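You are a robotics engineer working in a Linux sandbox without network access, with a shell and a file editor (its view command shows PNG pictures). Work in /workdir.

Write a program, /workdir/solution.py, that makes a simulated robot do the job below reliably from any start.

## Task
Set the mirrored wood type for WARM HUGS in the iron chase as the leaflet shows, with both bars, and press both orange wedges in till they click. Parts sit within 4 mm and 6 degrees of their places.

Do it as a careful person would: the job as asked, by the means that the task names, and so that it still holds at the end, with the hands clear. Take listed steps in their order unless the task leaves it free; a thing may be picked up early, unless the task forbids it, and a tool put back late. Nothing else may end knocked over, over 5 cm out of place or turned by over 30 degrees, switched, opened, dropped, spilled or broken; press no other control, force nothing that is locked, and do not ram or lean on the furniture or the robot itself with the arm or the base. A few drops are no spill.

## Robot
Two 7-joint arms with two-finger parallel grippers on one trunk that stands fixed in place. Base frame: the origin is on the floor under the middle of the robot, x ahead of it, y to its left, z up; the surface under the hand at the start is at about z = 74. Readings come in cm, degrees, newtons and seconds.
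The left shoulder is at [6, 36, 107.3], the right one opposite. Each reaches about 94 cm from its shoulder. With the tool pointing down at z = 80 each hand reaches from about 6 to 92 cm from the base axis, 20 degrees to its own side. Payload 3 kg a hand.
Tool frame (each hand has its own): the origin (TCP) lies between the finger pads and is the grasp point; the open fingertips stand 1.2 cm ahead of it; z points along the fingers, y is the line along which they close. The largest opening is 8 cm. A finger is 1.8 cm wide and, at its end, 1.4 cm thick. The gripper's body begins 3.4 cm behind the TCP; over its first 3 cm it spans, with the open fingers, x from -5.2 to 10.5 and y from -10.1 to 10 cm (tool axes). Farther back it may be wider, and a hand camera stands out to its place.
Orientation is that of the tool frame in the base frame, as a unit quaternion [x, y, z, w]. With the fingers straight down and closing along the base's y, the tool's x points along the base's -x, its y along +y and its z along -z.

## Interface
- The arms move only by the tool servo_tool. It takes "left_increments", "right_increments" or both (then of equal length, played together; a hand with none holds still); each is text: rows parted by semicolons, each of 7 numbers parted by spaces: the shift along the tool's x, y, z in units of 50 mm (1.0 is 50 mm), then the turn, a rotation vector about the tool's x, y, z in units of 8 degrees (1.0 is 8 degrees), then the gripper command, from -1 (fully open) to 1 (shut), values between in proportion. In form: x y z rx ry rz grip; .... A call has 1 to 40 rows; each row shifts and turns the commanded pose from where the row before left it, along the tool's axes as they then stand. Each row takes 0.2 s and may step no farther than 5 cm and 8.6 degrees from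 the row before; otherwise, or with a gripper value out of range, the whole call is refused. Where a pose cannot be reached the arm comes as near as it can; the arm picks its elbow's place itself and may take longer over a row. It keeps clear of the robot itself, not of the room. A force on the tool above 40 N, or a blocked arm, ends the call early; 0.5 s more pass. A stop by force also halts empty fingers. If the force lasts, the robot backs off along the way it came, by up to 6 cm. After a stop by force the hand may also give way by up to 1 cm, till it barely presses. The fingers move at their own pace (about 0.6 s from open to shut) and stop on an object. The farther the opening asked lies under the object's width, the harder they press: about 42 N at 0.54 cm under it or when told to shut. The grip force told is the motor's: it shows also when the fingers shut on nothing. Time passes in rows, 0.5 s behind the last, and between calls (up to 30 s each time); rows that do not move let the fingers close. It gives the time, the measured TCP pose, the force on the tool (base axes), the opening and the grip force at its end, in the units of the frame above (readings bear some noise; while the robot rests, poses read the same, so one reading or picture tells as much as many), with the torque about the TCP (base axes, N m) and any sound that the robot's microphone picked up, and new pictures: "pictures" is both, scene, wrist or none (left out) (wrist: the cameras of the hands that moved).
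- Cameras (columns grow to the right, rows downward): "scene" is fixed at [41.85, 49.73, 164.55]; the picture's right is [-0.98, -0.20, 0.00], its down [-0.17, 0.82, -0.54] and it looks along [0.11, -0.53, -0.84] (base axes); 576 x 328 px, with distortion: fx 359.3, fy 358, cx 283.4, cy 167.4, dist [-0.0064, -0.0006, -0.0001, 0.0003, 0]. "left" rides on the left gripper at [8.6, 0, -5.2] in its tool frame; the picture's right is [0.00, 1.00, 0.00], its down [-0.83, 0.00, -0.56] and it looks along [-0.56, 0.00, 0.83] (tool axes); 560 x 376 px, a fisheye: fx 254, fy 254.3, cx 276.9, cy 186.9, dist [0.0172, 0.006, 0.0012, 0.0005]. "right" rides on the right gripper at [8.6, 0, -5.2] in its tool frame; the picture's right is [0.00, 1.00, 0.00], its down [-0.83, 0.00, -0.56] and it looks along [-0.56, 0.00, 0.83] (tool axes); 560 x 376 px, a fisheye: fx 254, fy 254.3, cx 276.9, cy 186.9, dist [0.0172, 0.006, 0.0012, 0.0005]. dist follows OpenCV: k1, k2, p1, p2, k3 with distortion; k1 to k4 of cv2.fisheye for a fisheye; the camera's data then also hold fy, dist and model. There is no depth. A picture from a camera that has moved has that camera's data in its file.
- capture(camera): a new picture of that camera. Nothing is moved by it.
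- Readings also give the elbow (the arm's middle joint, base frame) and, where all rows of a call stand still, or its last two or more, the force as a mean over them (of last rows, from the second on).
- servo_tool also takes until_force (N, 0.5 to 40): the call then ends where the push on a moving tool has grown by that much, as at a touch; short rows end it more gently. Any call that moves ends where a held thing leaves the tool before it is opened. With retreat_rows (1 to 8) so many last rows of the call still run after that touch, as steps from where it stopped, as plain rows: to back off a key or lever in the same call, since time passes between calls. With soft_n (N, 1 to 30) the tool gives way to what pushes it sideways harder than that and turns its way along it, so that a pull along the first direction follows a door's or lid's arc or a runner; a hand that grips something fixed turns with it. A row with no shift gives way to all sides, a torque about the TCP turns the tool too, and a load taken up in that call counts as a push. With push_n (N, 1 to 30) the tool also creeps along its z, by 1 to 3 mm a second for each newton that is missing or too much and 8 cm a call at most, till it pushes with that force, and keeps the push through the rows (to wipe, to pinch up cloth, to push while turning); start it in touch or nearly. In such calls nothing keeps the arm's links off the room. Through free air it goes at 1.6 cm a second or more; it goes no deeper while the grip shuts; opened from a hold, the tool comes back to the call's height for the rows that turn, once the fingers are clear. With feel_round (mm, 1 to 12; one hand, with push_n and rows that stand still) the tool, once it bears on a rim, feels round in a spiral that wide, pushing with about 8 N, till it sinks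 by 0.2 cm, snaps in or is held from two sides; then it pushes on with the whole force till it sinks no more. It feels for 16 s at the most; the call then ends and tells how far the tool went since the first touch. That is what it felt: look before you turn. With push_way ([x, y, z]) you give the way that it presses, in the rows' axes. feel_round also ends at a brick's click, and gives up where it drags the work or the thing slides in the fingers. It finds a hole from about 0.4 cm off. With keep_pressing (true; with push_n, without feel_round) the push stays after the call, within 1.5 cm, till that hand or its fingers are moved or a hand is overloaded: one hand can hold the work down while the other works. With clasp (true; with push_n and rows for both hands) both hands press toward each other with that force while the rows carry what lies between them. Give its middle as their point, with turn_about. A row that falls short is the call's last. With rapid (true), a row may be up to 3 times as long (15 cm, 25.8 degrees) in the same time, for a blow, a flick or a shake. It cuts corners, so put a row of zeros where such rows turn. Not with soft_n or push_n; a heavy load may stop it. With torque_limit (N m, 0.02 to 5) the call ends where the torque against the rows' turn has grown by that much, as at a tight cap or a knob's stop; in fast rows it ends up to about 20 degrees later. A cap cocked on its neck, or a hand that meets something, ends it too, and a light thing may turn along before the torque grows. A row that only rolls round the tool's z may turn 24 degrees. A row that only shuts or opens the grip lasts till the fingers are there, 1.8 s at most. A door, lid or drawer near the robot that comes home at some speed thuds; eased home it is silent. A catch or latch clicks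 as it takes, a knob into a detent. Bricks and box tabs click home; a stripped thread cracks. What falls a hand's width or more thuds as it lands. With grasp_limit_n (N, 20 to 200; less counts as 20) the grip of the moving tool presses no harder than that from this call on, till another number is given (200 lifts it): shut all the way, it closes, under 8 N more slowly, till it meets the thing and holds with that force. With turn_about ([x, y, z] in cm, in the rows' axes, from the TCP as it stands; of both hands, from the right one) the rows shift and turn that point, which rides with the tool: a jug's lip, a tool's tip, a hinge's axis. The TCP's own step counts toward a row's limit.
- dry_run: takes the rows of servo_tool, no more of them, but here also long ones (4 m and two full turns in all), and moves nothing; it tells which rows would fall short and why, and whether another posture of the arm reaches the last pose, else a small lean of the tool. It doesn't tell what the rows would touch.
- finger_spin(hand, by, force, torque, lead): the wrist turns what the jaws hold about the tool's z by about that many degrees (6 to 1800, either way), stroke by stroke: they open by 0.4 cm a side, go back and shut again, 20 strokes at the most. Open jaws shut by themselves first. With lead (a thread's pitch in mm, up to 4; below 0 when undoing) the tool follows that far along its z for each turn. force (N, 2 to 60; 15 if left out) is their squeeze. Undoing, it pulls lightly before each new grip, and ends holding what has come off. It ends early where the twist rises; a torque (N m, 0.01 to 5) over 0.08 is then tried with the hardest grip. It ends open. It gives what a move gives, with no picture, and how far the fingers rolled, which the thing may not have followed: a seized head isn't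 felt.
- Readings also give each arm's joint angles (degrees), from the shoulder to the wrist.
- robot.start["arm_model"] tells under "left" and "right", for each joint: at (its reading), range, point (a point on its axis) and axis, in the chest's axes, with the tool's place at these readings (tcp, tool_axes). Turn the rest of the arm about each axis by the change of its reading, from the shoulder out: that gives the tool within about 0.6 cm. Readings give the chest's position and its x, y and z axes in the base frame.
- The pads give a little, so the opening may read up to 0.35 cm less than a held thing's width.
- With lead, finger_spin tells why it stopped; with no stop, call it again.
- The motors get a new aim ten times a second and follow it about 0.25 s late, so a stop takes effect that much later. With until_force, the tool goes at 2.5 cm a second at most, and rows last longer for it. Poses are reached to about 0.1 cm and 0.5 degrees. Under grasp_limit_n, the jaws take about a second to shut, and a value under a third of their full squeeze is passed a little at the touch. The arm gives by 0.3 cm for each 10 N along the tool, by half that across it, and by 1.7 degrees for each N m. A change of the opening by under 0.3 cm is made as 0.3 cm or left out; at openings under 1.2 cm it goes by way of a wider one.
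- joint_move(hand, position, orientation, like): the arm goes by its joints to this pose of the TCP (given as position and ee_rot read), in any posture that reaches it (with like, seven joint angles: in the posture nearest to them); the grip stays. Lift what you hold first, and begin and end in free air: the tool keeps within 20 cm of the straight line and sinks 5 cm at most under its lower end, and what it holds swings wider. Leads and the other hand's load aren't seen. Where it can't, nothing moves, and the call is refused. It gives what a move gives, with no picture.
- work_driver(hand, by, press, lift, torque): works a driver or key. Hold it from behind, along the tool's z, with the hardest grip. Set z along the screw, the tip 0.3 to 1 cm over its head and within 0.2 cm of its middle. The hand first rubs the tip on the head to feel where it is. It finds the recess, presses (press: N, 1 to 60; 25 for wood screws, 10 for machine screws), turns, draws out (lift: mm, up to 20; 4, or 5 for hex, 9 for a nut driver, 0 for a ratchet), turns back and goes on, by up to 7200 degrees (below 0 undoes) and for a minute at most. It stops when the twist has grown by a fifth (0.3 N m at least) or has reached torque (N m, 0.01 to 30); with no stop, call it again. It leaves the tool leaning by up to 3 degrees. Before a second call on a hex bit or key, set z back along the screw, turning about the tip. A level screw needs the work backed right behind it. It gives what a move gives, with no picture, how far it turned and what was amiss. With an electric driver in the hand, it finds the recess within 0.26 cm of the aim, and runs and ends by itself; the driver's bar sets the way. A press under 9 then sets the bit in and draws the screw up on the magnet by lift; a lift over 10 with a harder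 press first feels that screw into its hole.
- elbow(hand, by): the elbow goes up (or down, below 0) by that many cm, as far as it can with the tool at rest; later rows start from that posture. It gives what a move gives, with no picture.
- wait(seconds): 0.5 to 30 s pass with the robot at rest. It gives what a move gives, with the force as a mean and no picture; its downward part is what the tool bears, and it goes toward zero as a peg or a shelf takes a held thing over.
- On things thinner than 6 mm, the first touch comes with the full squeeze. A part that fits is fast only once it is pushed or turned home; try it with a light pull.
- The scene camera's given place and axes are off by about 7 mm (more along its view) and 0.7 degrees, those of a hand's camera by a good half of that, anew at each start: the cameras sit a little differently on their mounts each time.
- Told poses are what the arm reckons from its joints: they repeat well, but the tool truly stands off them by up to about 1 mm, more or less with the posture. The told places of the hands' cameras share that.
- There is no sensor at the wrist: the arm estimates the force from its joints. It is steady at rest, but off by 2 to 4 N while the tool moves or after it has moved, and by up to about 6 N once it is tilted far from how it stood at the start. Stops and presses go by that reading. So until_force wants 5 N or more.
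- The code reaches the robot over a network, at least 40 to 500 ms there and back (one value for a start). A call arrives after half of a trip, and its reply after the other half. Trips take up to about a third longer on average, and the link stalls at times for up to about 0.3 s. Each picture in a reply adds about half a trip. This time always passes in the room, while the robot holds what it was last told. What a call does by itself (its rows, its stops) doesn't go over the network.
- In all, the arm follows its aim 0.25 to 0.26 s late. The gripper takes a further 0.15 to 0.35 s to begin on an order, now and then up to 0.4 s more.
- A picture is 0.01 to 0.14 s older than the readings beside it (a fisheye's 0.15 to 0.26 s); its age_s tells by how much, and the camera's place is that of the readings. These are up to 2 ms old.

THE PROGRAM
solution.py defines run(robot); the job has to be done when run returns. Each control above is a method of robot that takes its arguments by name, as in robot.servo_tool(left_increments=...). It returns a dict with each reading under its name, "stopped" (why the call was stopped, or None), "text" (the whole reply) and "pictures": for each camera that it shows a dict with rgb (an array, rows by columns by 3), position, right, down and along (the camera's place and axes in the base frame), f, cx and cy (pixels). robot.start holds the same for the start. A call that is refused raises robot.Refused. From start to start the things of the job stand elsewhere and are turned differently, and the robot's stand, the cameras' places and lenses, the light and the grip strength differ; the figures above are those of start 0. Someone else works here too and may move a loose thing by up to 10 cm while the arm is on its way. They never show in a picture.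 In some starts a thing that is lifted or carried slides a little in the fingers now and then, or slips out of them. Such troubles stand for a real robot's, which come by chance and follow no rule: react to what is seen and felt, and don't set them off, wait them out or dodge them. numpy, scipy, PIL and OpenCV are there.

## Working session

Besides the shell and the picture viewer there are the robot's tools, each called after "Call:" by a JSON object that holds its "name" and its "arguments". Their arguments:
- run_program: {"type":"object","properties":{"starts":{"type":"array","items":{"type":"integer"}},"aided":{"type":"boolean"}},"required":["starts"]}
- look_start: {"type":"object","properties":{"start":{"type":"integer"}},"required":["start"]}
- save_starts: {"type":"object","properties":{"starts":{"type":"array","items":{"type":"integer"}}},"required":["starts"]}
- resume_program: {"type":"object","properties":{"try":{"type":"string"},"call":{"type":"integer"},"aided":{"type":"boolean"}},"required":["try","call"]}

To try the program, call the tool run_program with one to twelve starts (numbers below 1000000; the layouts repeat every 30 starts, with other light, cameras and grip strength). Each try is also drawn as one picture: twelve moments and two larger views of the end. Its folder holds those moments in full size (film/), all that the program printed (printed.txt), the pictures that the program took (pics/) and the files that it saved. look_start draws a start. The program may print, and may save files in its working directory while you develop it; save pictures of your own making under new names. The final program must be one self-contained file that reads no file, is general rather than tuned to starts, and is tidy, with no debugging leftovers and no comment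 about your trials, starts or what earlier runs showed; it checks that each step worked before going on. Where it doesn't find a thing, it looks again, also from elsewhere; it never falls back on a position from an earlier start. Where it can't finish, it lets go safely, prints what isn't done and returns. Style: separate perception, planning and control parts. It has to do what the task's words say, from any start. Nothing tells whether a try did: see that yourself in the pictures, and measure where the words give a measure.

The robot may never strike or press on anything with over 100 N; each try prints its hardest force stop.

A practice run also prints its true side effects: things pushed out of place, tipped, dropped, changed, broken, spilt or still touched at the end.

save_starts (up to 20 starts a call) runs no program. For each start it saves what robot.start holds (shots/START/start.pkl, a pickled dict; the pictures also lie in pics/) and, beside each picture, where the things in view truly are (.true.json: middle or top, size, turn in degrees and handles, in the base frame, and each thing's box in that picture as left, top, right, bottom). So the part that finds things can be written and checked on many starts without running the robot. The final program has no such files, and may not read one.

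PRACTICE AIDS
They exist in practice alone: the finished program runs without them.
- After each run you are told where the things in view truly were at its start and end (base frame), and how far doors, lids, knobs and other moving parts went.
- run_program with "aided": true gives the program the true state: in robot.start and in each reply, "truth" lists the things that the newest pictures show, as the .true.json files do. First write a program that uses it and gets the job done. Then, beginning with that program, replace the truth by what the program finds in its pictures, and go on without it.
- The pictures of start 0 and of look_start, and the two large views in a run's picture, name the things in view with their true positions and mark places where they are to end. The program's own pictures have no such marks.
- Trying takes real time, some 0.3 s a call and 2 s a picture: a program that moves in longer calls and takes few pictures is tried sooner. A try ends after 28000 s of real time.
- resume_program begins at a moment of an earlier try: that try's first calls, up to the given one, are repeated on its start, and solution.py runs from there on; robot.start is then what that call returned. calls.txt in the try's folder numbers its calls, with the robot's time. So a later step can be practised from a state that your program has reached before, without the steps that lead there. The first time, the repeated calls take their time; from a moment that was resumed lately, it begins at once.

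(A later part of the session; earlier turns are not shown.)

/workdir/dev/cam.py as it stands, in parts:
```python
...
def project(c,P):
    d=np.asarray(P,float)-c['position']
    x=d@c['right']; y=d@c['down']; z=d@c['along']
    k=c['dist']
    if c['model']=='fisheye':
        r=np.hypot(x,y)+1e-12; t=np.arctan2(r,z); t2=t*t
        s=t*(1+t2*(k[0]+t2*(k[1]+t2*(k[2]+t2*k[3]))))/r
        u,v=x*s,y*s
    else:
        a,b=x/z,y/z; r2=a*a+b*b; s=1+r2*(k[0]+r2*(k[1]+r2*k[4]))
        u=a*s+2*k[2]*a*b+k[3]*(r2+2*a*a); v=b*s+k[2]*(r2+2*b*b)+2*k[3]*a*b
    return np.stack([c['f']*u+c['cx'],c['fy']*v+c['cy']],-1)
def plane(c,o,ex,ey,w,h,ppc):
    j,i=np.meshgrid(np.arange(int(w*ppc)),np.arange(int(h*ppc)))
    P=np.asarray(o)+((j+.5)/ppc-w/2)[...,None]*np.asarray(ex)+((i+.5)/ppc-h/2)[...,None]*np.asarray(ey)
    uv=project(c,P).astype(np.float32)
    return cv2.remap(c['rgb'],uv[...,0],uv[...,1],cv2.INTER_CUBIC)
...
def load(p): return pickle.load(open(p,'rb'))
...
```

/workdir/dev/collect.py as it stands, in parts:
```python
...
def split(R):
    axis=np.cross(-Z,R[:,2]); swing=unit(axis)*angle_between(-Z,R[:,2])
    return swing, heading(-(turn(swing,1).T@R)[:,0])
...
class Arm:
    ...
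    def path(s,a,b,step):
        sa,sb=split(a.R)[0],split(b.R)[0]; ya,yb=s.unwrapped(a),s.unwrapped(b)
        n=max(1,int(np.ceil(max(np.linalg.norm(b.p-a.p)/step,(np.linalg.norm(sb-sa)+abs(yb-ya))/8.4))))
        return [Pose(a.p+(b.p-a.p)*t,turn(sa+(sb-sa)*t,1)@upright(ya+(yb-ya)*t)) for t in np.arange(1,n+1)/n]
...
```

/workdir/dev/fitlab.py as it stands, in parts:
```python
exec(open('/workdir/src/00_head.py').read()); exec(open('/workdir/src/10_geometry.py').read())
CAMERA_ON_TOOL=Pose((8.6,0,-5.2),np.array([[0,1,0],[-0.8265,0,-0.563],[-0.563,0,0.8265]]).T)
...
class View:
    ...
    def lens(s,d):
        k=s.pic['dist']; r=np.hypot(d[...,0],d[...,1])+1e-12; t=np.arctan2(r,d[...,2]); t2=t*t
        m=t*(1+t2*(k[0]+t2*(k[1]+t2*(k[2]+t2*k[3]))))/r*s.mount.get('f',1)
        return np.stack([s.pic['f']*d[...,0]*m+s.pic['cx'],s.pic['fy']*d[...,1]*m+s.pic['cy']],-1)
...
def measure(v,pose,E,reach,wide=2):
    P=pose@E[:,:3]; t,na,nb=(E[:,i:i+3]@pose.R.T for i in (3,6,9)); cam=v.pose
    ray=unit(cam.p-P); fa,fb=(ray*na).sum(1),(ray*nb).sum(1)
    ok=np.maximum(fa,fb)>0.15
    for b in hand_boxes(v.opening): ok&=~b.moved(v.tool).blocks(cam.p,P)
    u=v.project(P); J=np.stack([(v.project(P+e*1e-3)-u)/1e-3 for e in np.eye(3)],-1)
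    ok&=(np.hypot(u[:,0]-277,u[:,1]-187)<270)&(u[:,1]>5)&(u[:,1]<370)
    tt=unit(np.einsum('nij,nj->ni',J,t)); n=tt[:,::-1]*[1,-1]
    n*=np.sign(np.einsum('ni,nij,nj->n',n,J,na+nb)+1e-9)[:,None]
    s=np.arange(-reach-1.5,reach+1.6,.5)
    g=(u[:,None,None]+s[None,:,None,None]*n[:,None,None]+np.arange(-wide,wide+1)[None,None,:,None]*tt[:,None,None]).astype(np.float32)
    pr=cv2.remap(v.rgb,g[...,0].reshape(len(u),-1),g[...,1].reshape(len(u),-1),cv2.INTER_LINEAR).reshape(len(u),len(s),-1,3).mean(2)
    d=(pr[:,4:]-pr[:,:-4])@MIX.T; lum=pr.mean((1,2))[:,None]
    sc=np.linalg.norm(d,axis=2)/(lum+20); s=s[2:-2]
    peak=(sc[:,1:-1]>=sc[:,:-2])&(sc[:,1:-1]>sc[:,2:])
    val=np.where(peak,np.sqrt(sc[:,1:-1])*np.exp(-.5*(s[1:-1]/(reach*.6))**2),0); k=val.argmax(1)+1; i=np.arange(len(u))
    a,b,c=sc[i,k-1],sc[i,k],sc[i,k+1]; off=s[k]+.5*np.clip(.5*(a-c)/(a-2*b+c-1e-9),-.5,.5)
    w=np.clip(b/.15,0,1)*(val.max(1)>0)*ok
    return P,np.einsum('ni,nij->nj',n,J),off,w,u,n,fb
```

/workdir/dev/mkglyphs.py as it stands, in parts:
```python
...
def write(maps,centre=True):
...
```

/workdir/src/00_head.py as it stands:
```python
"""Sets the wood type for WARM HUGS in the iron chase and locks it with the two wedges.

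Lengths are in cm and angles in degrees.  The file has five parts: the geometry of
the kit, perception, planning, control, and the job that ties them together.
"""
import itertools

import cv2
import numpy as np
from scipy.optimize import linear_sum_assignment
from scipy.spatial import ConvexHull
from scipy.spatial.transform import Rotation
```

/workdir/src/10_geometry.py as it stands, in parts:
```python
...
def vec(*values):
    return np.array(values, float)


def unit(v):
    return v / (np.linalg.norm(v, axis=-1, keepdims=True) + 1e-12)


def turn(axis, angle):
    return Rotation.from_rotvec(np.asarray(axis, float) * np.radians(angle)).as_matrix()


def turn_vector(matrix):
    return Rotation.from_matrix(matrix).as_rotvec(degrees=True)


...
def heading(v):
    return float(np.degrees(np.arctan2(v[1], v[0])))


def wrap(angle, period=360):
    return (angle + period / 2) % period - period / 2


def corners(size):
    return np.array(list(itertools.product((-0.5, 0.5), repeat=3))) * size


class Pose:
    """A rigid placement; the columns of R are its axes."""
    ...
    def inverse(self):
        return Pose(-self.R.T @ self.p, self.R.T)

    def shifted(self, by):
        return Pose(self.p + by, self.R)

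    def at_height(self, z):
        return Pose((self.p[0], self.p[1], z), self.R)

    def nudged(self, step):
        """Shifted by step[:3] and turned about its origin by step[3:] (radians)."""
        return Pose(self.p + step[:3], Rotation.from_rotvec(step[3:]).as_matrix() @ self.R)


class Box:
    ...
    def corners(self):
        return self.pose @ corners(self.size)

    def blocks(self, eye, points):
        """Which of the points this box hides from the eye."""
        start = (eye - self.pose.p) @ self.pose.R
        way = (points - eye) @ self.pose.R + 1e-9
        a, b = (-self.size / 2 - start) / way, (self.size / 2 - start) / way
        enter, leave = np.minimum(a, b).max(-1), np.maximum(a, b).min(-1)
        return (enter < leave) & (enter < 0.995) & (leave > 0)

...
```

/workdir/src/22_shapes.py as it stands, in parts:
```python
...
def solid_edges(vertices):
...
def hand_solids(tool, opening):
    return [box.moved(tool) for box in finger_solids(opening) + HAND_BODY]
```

```bash
cd /workdir && cat > src/30_view.py <<'EOF'
# =============================================================================
# Perception
# =============================================================================

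# Each paint runs along a line of (log red/green, log blue/green), from glare to deep shade.
PAINTS = {
    "ink": [(0.24, -0.06), (1.2, 0.0)],
    "wood": [(0.17, -0.34), (0.26, -0.58), (0.31, -0.9)],
    "brown": [(0.28, -0.27), (0.43, -0.5)],
    "orange": [(0.53, -0.55), (0.6, -0.8), (0.68, -1.3)],
    "blue": [(-0.1, 0.13), (-0.35, 0.33)],
    "green": [(-0.14, -0.15), (-0.22, -0.22), (-0.3, -0.26)],
    "table": [(0.06, -0.14), (0.12, -0.23)],
    "iron": [(-0.01, 0.02), (0.02, -0.03)],
}
CHROMA = np.arange(-1.6, 1.6, 0.02)
CONTRAST = np.array([[0.33, 0.34, 0.33], [1.2, -1.2, 0], [0.4, 0.4, -0.8]], np.float32)


def paint_tables():
    """For every chromaticity, how likely it is to be each of the paints."""
    grid = np.stack(np.meshgrid(CHROMA, CHROMA, indexing="ij"), -1)
    distance = {}
    for name, line in PAINTS.items():
        stops = np.vstack([np.linspace(a, b, 25) for a, b in zip(line, line[1:])])
        distance[name] = ((grid[:, :, None] - stops) ** 2).sum(-1).min(-1)
    nearest = np.min(list(distance.values()), axis=0)
    odds = {name: np.exp((nearest - d) / (2 * 0.05 ** 2)) for name, d in distance.items()}
    total = sum(odds.values())
    return {name: (value / total).astype(np.float32) for name, value in odds.items()}


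PAINT_TABLES = paint_tables()


class Camera:
    """What has been learnt about a hand's camera: how it sits and its colour cast."""

    def __init__(self):
        self.mount = Pose()
        self.cast = np.zeros(2)


class View:
    """One picture of a hand's fisheye camera, with the hands as they stood."""

    def __init__(self, picture, camera, tool, hands):
        self.lens, self.camera, self.tool, self.hands = picture, camera, tool, hands
        left, _, right = np.linalg.svd(np.array([picture[k] for k in ("right", "down", "along")]).T)
        self.told = Pose(picture["position"], left @ right)
        raw = picture["rgb"].astype(np.float32)
        self.rgb = cv2.GaussianBlur(raw, (0, 0), 0.6)
        soft = np.log(cv2.GaussianBlur(raw, (0, 0), 1.0) + 4)
        chroma = soft[..., [0, 2]] - soft[..., [1]]
        green = (chroma[..., 0] < -0.12) & (chroma[..., 1] < -0.05) & (raw[..., 1] > 25)
        if green.sum() > 8000:
            camera.cast = np.median(chroma[green], axis=0) - PAINTS["green"][1]
        cells = (chroma - camera.cast - CHROMA[0]) / (CHROMA[1] - CHROMA[0])
        self.cells = tuple(np.moveaxis(np.clip(np.rint(cells), 0, len(CHROMA) - 1), -1, 0).astype(int))
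        red, blue = np.moveaxis(self.rgb[..., [0, 2]] * np.exp(-camera.cast), -1, 0)
        self.ink = ((red + blue - 2 * self.rgb[..., 1]) / (self.rgb.mean(-1) + 30)).astype(np.float32)
        self.painted = {}

    @property
    def pose(self):
        return self.told @ self.camera.mount

    def paint(self, *names):
        """How much each pixel looks like one of these paints."""
        if names not in self.painted:
            self.painted[names] = sum(PAINT_TABLES[name] for name in names)[self.cells]
        return self.painted[names]

    def project(self, points):
        local, k = self.pose.inverse() @ points, self.lens["dist"]
        radius = np.hypot(local[..., 0], local[..., 1]) + 1e-12
        t = np.arctan2(radius, local[..., 2])
        t2 = t * t
        scale = t * (1 + t2 * (k[0] + t2 * (k[1] + t2 * (k[2] + t2 * k[3])))) / radius
        return (local[..., :2] * scale[..., None] * (self.lens["f"], self.lens["fy"])
                + (self.lens["cx"], self.lens["cy"]))

    def shows(self, points, solids=()):
        """Which points are in the picture and hidden neither by a hand nor by the solids."""
        pixels, (rows, columns) = self.project(points), self.ink.shape
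        seen = np.linalg.norm(pixels - (self.lens["cx"], self.lens["cy"]), axis=-1) < columns / 2 - 12
        seen &= (pixels[..., 1] > 4) & (pixels[..., 1] < rows - 5)
        eye = self.pose.p
        for box in (*self.hands, *solids):
            seen[seen] = ~box.blocks(eye, points[seen])
        return seen

    def detail(self, points):
        """Pixels per cm on a level surface at these points."""
        way = self.pose.p - points
        distance = np.linalg.norm(way, axis=-1)
        return self.lens["f"] / distance * np.sqrt(np.abs(way[..., 2]) / distance)


def read(image, pixels):
    """The image's values at an array of pixel positions."""
    flat = pixels.reshape(len(pixels), -1, 2).astype(np.float32)
    values = cv2.remap(image, flat, None, cv2.INTER_LINEAR)
    return values.reshape(pixels.shape[:-1] + image.shape[2:])


def grid_on(plane, half, scale):
    """Points on a pose's x-y plane, this many to the cm, indexed by x and then y."""
    ticks = [np.arange(-int(h * scale), int(h * scale) + 1) / scale for h in np.broadcast_to(half, 2)]
    x, y = np.meshgrid(*ticks, indexing="ij")
    return plane @ np.stack([x, y, np.zeros_like(x)], -1)


class Chart:
    """A picture redrawn on a plane."""

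    def __init__(self, view, plane, half, scale, solids=()):
        self.scale = scale
        self.points = grid_on(plane, half, scale)
        self.pixels = view.project(self.points)
        coarse = view.shows(self.points[::2, ::2], solids)
        self.open = coarse.repeat(2, 0).repeat(2, 1)[:len(self.points), :self.points.shape[1]]

    def __call__(self, image):
        return read(image, self.pixels) * self.open


def disc(diameter):
    return cv2.getStructuringElement(cv2.MORPH_ELLIPSE, (int(diameter) | 1,) * 2)


def patches(mask, opening):
    """The connected parts of a mask once thinner things are removed, largest first."""
    mask = cv2.morphologyEx(mask.astype(np.uint8), cv2.MORPH_OPEN, disc(opening))
    count, labels, stats, _ = cv2.connectedComponentsWithStats(mask)
    order = sorted(range(1, count), key=lambda i: -stats[i, cv2.CC_STAT_AREA])
    return [labels == i for i in order[:25]]


def rectangle_round(points):
    """The smallest level rectangle round the points, with its y along the longer side."""
    middle, sides, angle = cv2.minAreaRect(points[:, :2].astype(np.float32))
    angle = wrap(angle + (90 if sides[0] > sides[1] else 0), 180)
    return Pose((*middle, points[0, 2]), turn(Z, angle)), sorted(sides)


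def correlation(a, b, weight):
    """The weighted correlation of two arrays over their last axis."""
    total = weight.sum(-1, keepdims=True) + 1e-9
    a, b = (v - (v * weight).sum(-1, keepdims=True) / total for v in (a, b))
    return (a * b * weight).sum(-1) / np.sqrt((a * a * weight).sum(-1) * (b * b * weight).sum(-1) + 1e-9)


# --- Fitting a model's edges to a picture ------------------------------------

class Evidence:
    """Edge points found in a picture, each a measure of the model's shift across it."""

    def __init__(self, points, slopes, offsets, weights):
        self.points, self.slopes, self.offsets, self.weights = points, slopes, offsets, weights

    def rows(self, centre):
        """How a shift and a turn about the centre move each edge, in pixels."""
        return np.hstack([self.slopes, np.cross(self.points - centre, self.slopes)])

    def support(self):
        """The share of the visible edges that lie where the model has them."""
        return float((self.weights * np.exp(-0.5 * (self.offsets / 1.2) ** 2)).sum()
                     / max(len(self.weights), 15))


def find_edges(view, pose, edges, reach, solids, paints=None, rim_only=False):
    """Searches across each visible edge; without paints the edges are those of ink."""
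    points = pose @ edges[:, :3]
    way, first, second = (edges[:, i:i + 3] @ pose.R.T for i in (3, 6, 9))
    ray = unit(view.pose.p - points)
    facing = np.stack([(ray * first).sum(1), (ray * second).sum(1)])
    rim = (facing.max(0) > 0) & (facing.min(0) <= 0)
    seen = rim | ((facing.min(0) > 0.15) & (not rim_only)) if paints else facing[0] > 0.2
    seen &= view.shows(points, solids)
    if not seen.any():
        return Evidence(points[:0], points[:0], np.zeros(0), np.zeros(0))
    outward = (first + second if paints else second)[seen]
    points, way, rim = points[seen], way[seen], rim[seen]
    moved = view.project(points + np.vstack([np.zeros(3), np.eye(3) * 1e-3])[:, None])
    pixels, slope = moved[0], np.moveaxis(moved[1:] - moved[0], 0, -1) / 1e-3
    along = unit(np.einsum("nij,nj->ni", slope, way))
    across = along[:, ::-1] * (1, -1)
    across *= np.sign(np.einsum("ni,nij,nj->n", across, slope, outward) + 1e-9)[:, None]

    steps = np.arange(-reach - 3, reach + 3.1, 0.5)
    strip = (pixels[:, None, None] + steps[:, None, None] * across[:, None, None]
             + vec(-1.5, 0, 1.5)[:, None] * along[:, None, None])
    if paints:
        colour, member = read(view.rgb, strip).mean(2), read(view.paint(*paints), strip).mean(2)
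        change = np.linalg.norm((colour[:, 7:-3] - colour[:, 3:-7]) @ CONTRAST.T, axis=2)
        strength = change / (colour.mean((1, 2))[:, None] + 20)
        inside, outside = member[:, :-10], member[:, 10:]
        trust = 0.1 + 0.9 * np.where(rim[:, None], np.clip(inside - outside, 0, 1), inside * outside)
    else:
        ink = read(view.ink, strip).mean(2)
        strength, trust = np.clip(ink[:, 3:-7] - ink[:, 7:-3], 0, None) * 1.5, np.ones((len(ink), 1))
    steps, every = steps[5:-5], np.arange(len(points))
    merit = np.sqrt(strength) * trust * np.exp(-0.5 * (steps / (0.6 * reach)) ** 2)
    peak = (strength[:, 1:-1] >= strength[:, :-2]) & (strength[:, 1:-1] > strength[:, 2:])
    best = (merit[:, 1:-1] * peak).argmax(1) + 1
    before, at, after = (strength[every, best + i] for i in (-1, 0, 1))
    offsets = steps[best] + np.clip(0.25 * (before - after) / (before - 2 * at + after - 1e-9), -0.25, 0.25)
    weights = np.clip(at / 0.12, 0, 1) * np.broadcast_to(trust, strength.shape)[every, best] * peak.any(1)
    return Evidence(points, np.einsum("ni,nij->nj", across, slope), offsets, weights)


def solve(rows, offsets, weights, reach, stiffness, slack):
    """The robust least-squares step, held by a prior that would like it to be slack."""
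    step = np.zeros(rows.shape[1])
    for scale in (1.0, 0.5, 0.3, 0.3):
        robust = weights / (1 + ((offsets - rows @ step) / (scale * reach)) ** 2) ** 2
        step = np.linalg.solve((rows.T * robust) @ rows + stiffness,
                               (rows.T * robust) @ offsets + stiffness @ slack)
    return step


class Prior:
    """Where a thing is expected, and how surely along and about the given axes."""

    def __init__(self, pose, shift, tilt, axes=np.eye(3)):
        self.pose = pose
        frame = np.kron(np.eye(2), axes)
        self.stiffness = frame @ np.diag(np.r_[shift, np.radians(tilt)] ** -2.0) @ frame.T

    def slack(self, pose):
        return np.r_[self.pose.p - pose.p, np.radians(turn_vector(self.pose.R @ pose.R.T))]


def fit(gather, prior, reaches, start=None):
    """Moves a model until its edges lie on the picture's; gives its pose and support."""
    pose = start or prior.pose
    for reach in reaches:
        found = gather(pose, reach)
        rows = np.vstack([e.rows(pose.p) for e in found])
        offsets, weights = (np.concatenate([getattr(e, k) for e in found]) for k in ("offsets", "weights"))
        pose = pose.nudged(solve(rows, offsets, weights, reach, prior.stiffness, prior.slack(pose)))
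    return pose, float(np.mean([e.support() for e in gather(pose, 2)]))


PART_PAINTS = {"wood": ("wood", "brown", "ink"), "brown": ("brown", "orange"),
               "orange": ("orange", "brown"), "blue": ("blue",)}
CHASE_PAINTS = ("iron", "table")
CHASE_RIM = solid_edges(corners((2 * OUTER[0], 2 * OUTER[1], RAIL + BED)) + (RAIL - BED) / 2 * Z)[::2]


def fit_part(views, shape, prior, solids, reaches=(8, 5, 3, 2, 2)):
    def gather(pose, reach):
        found = []
        for view in views:
            relief = [box.moved(pose) for box in shape.solids[1:]]
            found.append(find_edges(view, pose, shape.edges, reach, solids + relief, PART_PAINTS[shape.colour]))
            if shape.loops:
                found.append(find_edges(view, pose, shape.outline, reach, solids))
        return found
    return fit(gather, prior, reaches)


def chase_edges(view, chase, reach, solids):
    """Far from the fit only the chase's rim against the board is unmistakable."""
    if reach > 4:
        return find_edges(view, chase, CHASE_RIM, reach, solids, CHASE_PAINTS, rim_only=True)
    return find_edges(view, chase, CHASE_EDGES, reach, solids, CHASE_PAINTS)


def fit_chase(view, chase, solids):
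    prior = Prior(chase, (0.3, 0.3, 0.03), (0.1, 0.1, 2))
    return fit(lambda pose, reach: [chase_edges(view, pose, reach, solids)], prior, (10, 6, 4, 3, 2, 2))


def calibrate(views, chase, height_doubt):
    """Fits a camera's mount together with the chase that its views show."""
    camera = views[0].camera
    prior = Prior(chase, (2, 2, height_doubt), (0.02, 0.02, 10))
    mount_prior = Prior(Pose(), (0.15, 0.15, 0.15), (0.25, 0.25, 0.25))
    stiffness = np.zeros((12, 12))
    stiffness[:6, :6], stiffness[6:, 6:] = prior.stiffness, mount_prior.stiffness
    for reach in (24, 16, 10, 6, 4, 3, 2, 2):
        found = [chase_edges(view, chase, reach, []) for view in views]
        rows = np.vstack([np.hstack([e.rows(chase.p), -e.rows(view.pose.p) @ np.kron(np.eye(2), view.told.R)])
                          for e, view in zip(found, views)])
        offsets, weights = (np.concatenate([getattr(e, k) for e in found]) for k in ("offsets", "weights"))
        slack = np.r_[prior.slack(chase), mount_prior.slack(camera.mount)]
        step = solve(rows, offsets, weights * 0.2, reach, stiffness, slack)
        chase, camera.mount = chase.nudged(step[:6]), camera.mount.nudged(step[6:])
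    return chase, float(np.mean([e.support() for e in found]))


# --- The board, the chase and the leaflet ------------------------------------

def mosaic(views, height, paints):
    """How much the table's places look like these paints, taken from all the views."""
    total, weight = 0, 1e-6
    for view in views:
        chart = Chart(view, Pose((60, 0, height)), (45, 70), 2)
        share = view.detail(chart.points) ** 4 * chart.open
        total, weight = total + share * chart(view.paint(*paints)), weight + share
    return chart, total / weight


def find_board(views, height):
    chart, green = mosaic(views, height, ["green"])
    found = patches(green > 0.5, 5)
    if not found or found[0].sum() < 600 * chart.scale ** 2:
        return None
    pose, sides = rectangle_round(chart.points[found[0]])
    return Box(pose.shifted(-BOARD / 2 * Z), (sides[0] + 0.5, sides[1] + 0.5, BOARD))


def find_chase(views, board):
    """The grey patch of the chase's size on the board, with its foot towards the robot."""
    top = board.pose.p[2] + BOARD / 2
    chart, grey = mosaic(views, top + 1.0, CHASE_PAINTS)
    for patch in patches((grey > 0.5) & board.covers(chart.points, -1.0), 13):
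        pose, sides = rectangle_round(chart.points[patch])
        if np.abs(np.array(sides) - 2 * np.array(OUTER)).max() < 3:
            return pose.at_height(top + BED)
    return None


def find_leaflet(views, board):
    """Matches the leaflet's dark panels on planes that lean behind the board."""
    width, height = LEAFLET_SIZE
    pattern = grid_on(Pose((13, 0, 0)), (12, width / 2 - 1), 1.5)
    dark = sum((np.abs(pattern[..., :2] - (up, left)) < np.array(LEAFLET_PANEL[::-1]) / 2).all(-1)
               for left, up in LEAFLET_PANELS).astype(np.float32)
    dark = cv2.GaussianBlur(dark, (0, 0), 0.7)
    shade = [-np.log(cv2.GaussianBlur(view.rgb.mean(-1), (0, 0), 2) + 20) for view in views]
    foot = board.pose.shifted(-BOARD / 2 * Z)

    def match(back, yaw):
        sheet = foot @ Pose((back, 0, 0), turn(Z, yaw) @ turn(Y, LEAFLET_LEAN - 90))
        score = weight = 0
        for view, image in zip(views, shade):
            chart = Chart(view, sheet @ Pose((13, 0, 0)), (12, width / 2 + 17), 1.5)
            values, seen = (np.moveaxis(sliding_window_view(a, dark.shape[1], axis=1), 1, 0).reshape(-1, dark.size)
                            for a in (chart(image), chart.open))
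            score, weight = score + correlation(values, dark.ravel(), seen) * seen.sum(1), weight + seen.sum(1)
        score = score / np.maximum(weight, dark.size / 2)
        side = (score.argmax() - (len(score) - 1) / 2) / 1.5
        return score.max(), back, yaw, sheet @ Pose((0, side, 0))

    def best(backs, yaws):
        return max((match(back, yaw) for back in backs for yaw in yaws), key=lambda m: m[0])

    _, back, yaw, _ = best(board.size[0] / 2 + np.arange(0, 15, 1.5), (-12, -6, 0, 6, 12))
    score, _, _, sheet = best(back + np.arange(-1.2, 1.3, 0.4), yaw + np.arange(-4.5, 5, 1.5))
    thickness = 10
    return Box(sheet @ Pose((height / 2, 0, -thickness / 2)), (height, width, thickness)) if score > 0.4 else None


EOF
python3 - <<'EOF'
import re
p='/workdir/src/10_geometry.py'; s=open(p).read()
s=s.replace('''    def blocks(self, eye, points):''','''    def grown(self, margin):
        return Box(self.pose, self.size + 2 * margin)

    def covers(self, points, margin=0.0):
        """Which of the points lie over or under this box."""
        local = self.pose.inverse() @ points
        return (np.abs(local[..., :2]) < self.size[:2] / 2 + margin).all(-1)

    def blocks(self, eye, points):''')
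open(p,'w').write(s)
p='/workdir/src/00_head.py'; s=open(p).read()
s=s.replace('import numpy as np\n','import numpy as np\nfrom numpy.lib.stride_tricks import sliding_window_view\n'); open(p,'w').write(s)
EOF
cat > dev/lib.py <<'EOF'
import glob,pickle,sys,time,os
sys.path.insert(0,'/workdir/dev')
for _f in sorted(glob.glob('/workdir/src/*.py')): exec(compile(open(_f).read(),_f,'exec'))
from cam import load,save
np.set_printoptions(suppress=True,linewidth=200,precision=2)
def getview(f,cams):
    d=load(f); pic,p,R,T=d[:4]; op=d[4] if len(d)>4 else 8
    side='left' if 'left' in f.split('/')[-1] else 'right'
    tool=Pose(p,R); v=View(pic,cams[side],tool,hand_solids(tool,op)); v.truth=T; return v
def alltruth(s):
    T={}
    for t in [t for f in glob.glob(f'/workdir/runs/011_start{s}/survey*.pkl') for t in load(f)[3]]:
        T[t['name']+(str(round(t['centre'][0]/2))+str(round(t['centre'][1]/2)) if 'wedge' in t['name'] else '')]=t
    return T
def draw(v,items,scale=2,gain=1.4):
    im=cv2.resize(np.clip(v.lens['rgb']*gain,0,255).astype(np.uint8),None,fx=scale,fy=scale,interpolation=cv2.INTER_CUBIC)
    for P,c in items:
        for q in v.project(P).reshape(-1,2): cv2.circle(im,tuple(np.round((q+.5)*scale-.5).astype(int).tolist()),1,c,-1)
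    return im
EOF
cat > dev/t_fix.py <<'EOF'
exec(open('/workdir/dev/lib.py').read())
for s in (0,2,4,5,9,11,16,17,22,24,25,29):
    cams={'left':Camera(),'right':Camera()}
    V=[getview(f,cams) for f in sorted(glob.glob(f'runs/011_start{s}/survey*.pkl'))]; T=alltruth(s)
    t0=time.time(); b=find_board(V,74.6); c=find_chase(V,b); t1=time.time(); L=find_leaflet(V[2:4],b); t2=time.time()
    F=L.pose@vec(-15.5,0,5); mid=F+turn(Z,heading(L.pose.R[:,1])-90)@vec(9.65,0,0)
    lt=T.get('letterpress leaflet')
    print(s,b.pose.p,b.size,round(heading(b.pose.R[:,0]),1),'chase',c.p,round(heading(c.R[:,0]),1),'leaf',mid,round(heading(L.pose.R[:,1])-180,1),lt and (lt['centre'],lt['yaw']),round(t1-t0,1),round(t2-t1,1))
    if os.path.exists(f'runs/011_start{s}/cal0_left.pkl'):
        for side in cams:
            C=[getview(f,cams) for f in sorted(glob.glob(f'runs/011_start{s}/cal*_{side}.pkl'))]
            for doubt,start in ((.5,c),(.01,c.at_height(75))):
                cams[side].mount=Pose(); t0=time.time(); ch,q=calibrate(C,start,doubt); m=cams[side].mount
                print('   ',side,ch.p-T['iron chase']['centre']+.4*Z,turn_vector(ch.R),round(q,2),m.p,turn_vector(m.R),round(time.time()-t0,1))
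            print('      ',[ (fit_chase(v,ch,[])[0].p-ch.p).round(2).tolist() for v in C])
            pickle.dump((m.p,m.R),open(f'tmp/mount_{s}_{side}.pkl','wb'))
EOF
python3 dev/t_fix.py
```

```text
Traceback (most recent call last):
  File "/workdir/dev/t_fix.py", line 5, in <module>
    t0=time.time(); b=find_board(V,74.6); c=find_chase(V,b); t1=time.time(); L=find_leaflet(V[2:4],b); t2=time.time()
                                            ~~~~~~~~~~^^^^^
  File "/workdir/src/30_view.py", line 317, in find_chase
    top = board.pose.p[2] + BOARD / 2
          ^^^^^^^^^^
AttributeError: 'NoneType' object has no attribute 'pose'
```

```bash
cd /workdir && sed -i 's/return (enter < leave) \& (enter < 0.995) \& (leave > 0)/return (enter < leave) \& (enter > 0) \& (enter < 0.995)/' src/10_geometry.py && python3 dev/t_fix.py
```

```text
0 [55.61 -1.98 74.3 ] [35.34 72.56  0.6 ] 0.5 chase [60.25 -1.5  75.  ] 0.0 leaf [89.65 -0.81 74.  ] -100.0 None 0.2 0.7
2 [60.75  8.   74.3 ] [36.  71.5  0.6] 0.0 chase [65.5   8.25 75.  ] 0.0 leaf [93.37 -2.29 74.  ] -96.0 None 0.2 0.8
4 [55.5   3.14 74.3 ] [35.5  72.66  0.6 ] 0.8 chase [60.25  3.   75.  ] 0.0 leaf [87.79  3.85 74.  ] -87.7 None 0.2 0.7
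5 [60.75 -2.   74.3 ] [36.  72.5  0.6] 0.0 chase [65.25 -1.5  75.  ] 0.0 leaf [91.21  1.83 74.  ] -87.0 None 0.2 0.7
9 [55.5  8.5 74.3] [35.5 72.5  0.6] 0.0 chase [60.5   8.25 75.  ] 0.0 leaf [88.74 -0.58 74.  ] -88.5 ([88.2, -1.2, 87.3], -89.0) 0.2 0.6
    left [ 0.02 -0.03  0.71] [-0.   -0.   -0.05] 0.69 [-0.27  0.25  0.23] [-0.11 -0.17  0.01] 0.2
    left [ 0.03 -0.05  0.  ] [-0.   -0.   -0.05] 0.71 [-0.24 -0.09  0.82] [ 0.   -0.17  0.04] 0.2
       [[0.01, 0.08, 0.01], [-0.04, -0.07, 0.01], [0.01, -0.01, 0.01], [0.01, -0.01, 0.06], [-0.02, -0.01, -0.03], [-0.02, 0.01, -0.02], [-0.0, -0.01, -0.0]]
    right [ 0.05 -0.13  0.02] [-0.   -0.   -0.51] 0.7 [-0.44 -0.22 -0.17] [-0.03 -0.13  0.24] 0.2
    right [ 0.05 -0.13  0.  ] [-0.   -0.   -0.51] 0.7 [-0.45 -0.23 -0.15] [-0.02 -0.12  0.24] 0.2
       [[0.05, 0.02, -0.01], [-0.04, -0.01, 0.02], [0.02, -0.01, -0.03], [-0.06, 0.09, 0.03], [-0.03, 0.04, -0.06], [-0.01, -0.06, -0.05], [0.0, 0.02, -0.02]]
11 [65.25 12.75 74.3 ] [35.  72.   0.6] 0.0 chase [70.25 13.   75.  ] 0.0 leaf [98.15 11.23 74.  ] -79.5 None 0.2 0.7
16 [45.5  -1.75 74.3 ] [35.5 72.   0.6] 0.0 chase [50.25 -1.75 75.  ] 0.0 leaf [75.98  1.33 74.  ] -91.5 ([75.9, 0.8, 87.3], -92.0) 0.2 0.6
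    left [-0.03 -0.03  0.19] [ 0.    0.   -0.01] 0.74 [-0.31 -0.14  0.15] [-0.23 -0.16 -0.03] 0.2
    left [-0.02 -0.02  0.  ] [ 0.    0.   -0.05] 0.74 [-0.29 -0.26  0.29] [-0.23 -0.18  0.01] 0.2
       [[0.01, 0.02, 0.01], [-0.06, 0.02, 0.01], [0.05, -0.01, -0.01], [-0.0, -0.06, -0.02], [-0.02, 0.03, 0.0], [-0.02, -0.01, -0.03], [0.07, -0.0, 0.01]]
    right [0.09 0.   0.11] [ 0.   0.  -0.2] 0.74 [-0.21  0.24  0.36] [-0.44 -0.21 -0.14] 0.2
    right [ 0.1 -0.   0. ] [ 0.   0.  -0.2] 0.74 [-0.22  0.19  0.44] [-0.42 -0.2  -0.14] 0.2
       [[0.01, 0.02, 0.0], [-0.04, -0.0, 0.01], [0.04, -0.01, -0.01], [-0.02, 0.0, -0.01], [-0.02, 0.02, -0.01], [0.0, -0.02, 0.0], [0.01, -0.01, 0.01]]
17 [50.75  3.25 74.3 ] [35.  72.   0.6] 0.0 chase [55.5   2.75 75.  ] 0.0 leaf [82.84  8.42 74.  ] -87.0 ([82.6, 7.7, 87.3], -87.0) 0.2 0.6
    left [ 0.06 -0.02 -0.04] [-0.   0.   0.2] 0.7 [-0.21 -0.16  0.14] [ 0.01  0.05 -0.05] 0.2
    left [ 0.06 -0.02 -0.  ] [-0.    0.    0.21] 0.7 [-0.21 -0.13  0.12] [ 0.02  0.05 -0.06] 0.2
       [[0.02, 0.02, 0.0], [-0.01, -0.01, -0.05], [0.02, -0.01, 0.01], [0.0, -0.04, 0.01], [0.01, 0.01, 0.01], [-0.07, -0.0, -0.04], [0.03, 0.03, -0.0]]
    right [-0.03  0.08 -0.48] [-0.   -0.    0.19] 0.69 [-0.13 -0.22 -0.3 ] [-0.08 -0.06  0.08] 0.2
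    right [-0.02  0.09 -0.  ] [-0.   -0.    0.19] 0.72 [-0.13  0.02 -0.69] [-0.15 -0.07  0.08] 0.2
       [[0.03, -0.02, -0.01], [0.08, 0.03, 0.02], [0.03, 0.05, -0.03], [-0.02, 0.02, -0.03], [-0.0, -0.0, -0.03], [-0.05, -0.05, -0.03], [0.0, 0.02, 0.01]]
22 [65.75  8.   74.3 ] [35.  71.5  0.6] 0.0 chase [70.5  8.  75. ] 0.0 leaf [96.95  9.01 74.  ] -84.0 None 0.2 0.6
24 [45.52  7.75 74.3 ] [35.47 72.49  0.6 ] 0.8 chase [50.   7.5 75. ] 0.0 leaf [77.24 10.3  74.  ] -84.7 ([77.3, 10.1, 87.3], -84.0) 0.2 0.7
25 [55.41  3.   74.3 ] [35.26 72.78  0.6 ] -0.5 chase [60.25  3.   75.  ] 0.0 leaf [88.67  1.39 74.  ] -90.5 None 0.2 0.6
29 [60.75 -2.25 74.3 ] [35.  72.   0.6] 0.0 chase [65.5 -2.5 75. ] 0.0 leaf [ 93.2  -10.92  74.  ] -90.0 ([92.8, -11.1, 87.3], -91.0) 0.2 0.7
    left [ 0.08 -0.03 -0.17] [ 0.   -0.    0.17] 0.72 [ 0.22 -0.03 -0.09] [-0.16  0.53  0.06] 0.2
    left [ 0.08 -0.05 -0.  ] [ 0.   -0.    0.17] 0.72 [ 0.22  0.06 -0.22] [-0.22  0.53  0.05] 0.2
       [[-0.01, 0.09, -0.0], [0.02, -0.02, -0.01], [0.01, -0.03, 0.0], [0.02, -0.01, 0.03], [-0.02, -0.01, -0.02], [-0.06, -0.02, -0.03], [0.06, 0.03, -0.01]]
    right [ 0.01 -0.06 -0.09] [ 0.   -0.    0.18] 0.7 [ 0.11 -0.03 -0.08] [0.01 0.11 0.38] 0.2
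    right [ 0.01 -0.06 -0.  ] [ 0.   -0.    0.18] 0.7 [ 0.11  0.02 -0.16] [-0.02  0.11  0.38] 0.2
       [[0.02, -0.0, 0.01], [0.04, -0.02, -0.02], [0.04, 0.12, -0.05], [-0.0, 0.02, 0.04], [0.01, -0.05, -0.03], [-0.04, -0.01, -0.03], [0.04, 0.01, -0.0]]
```

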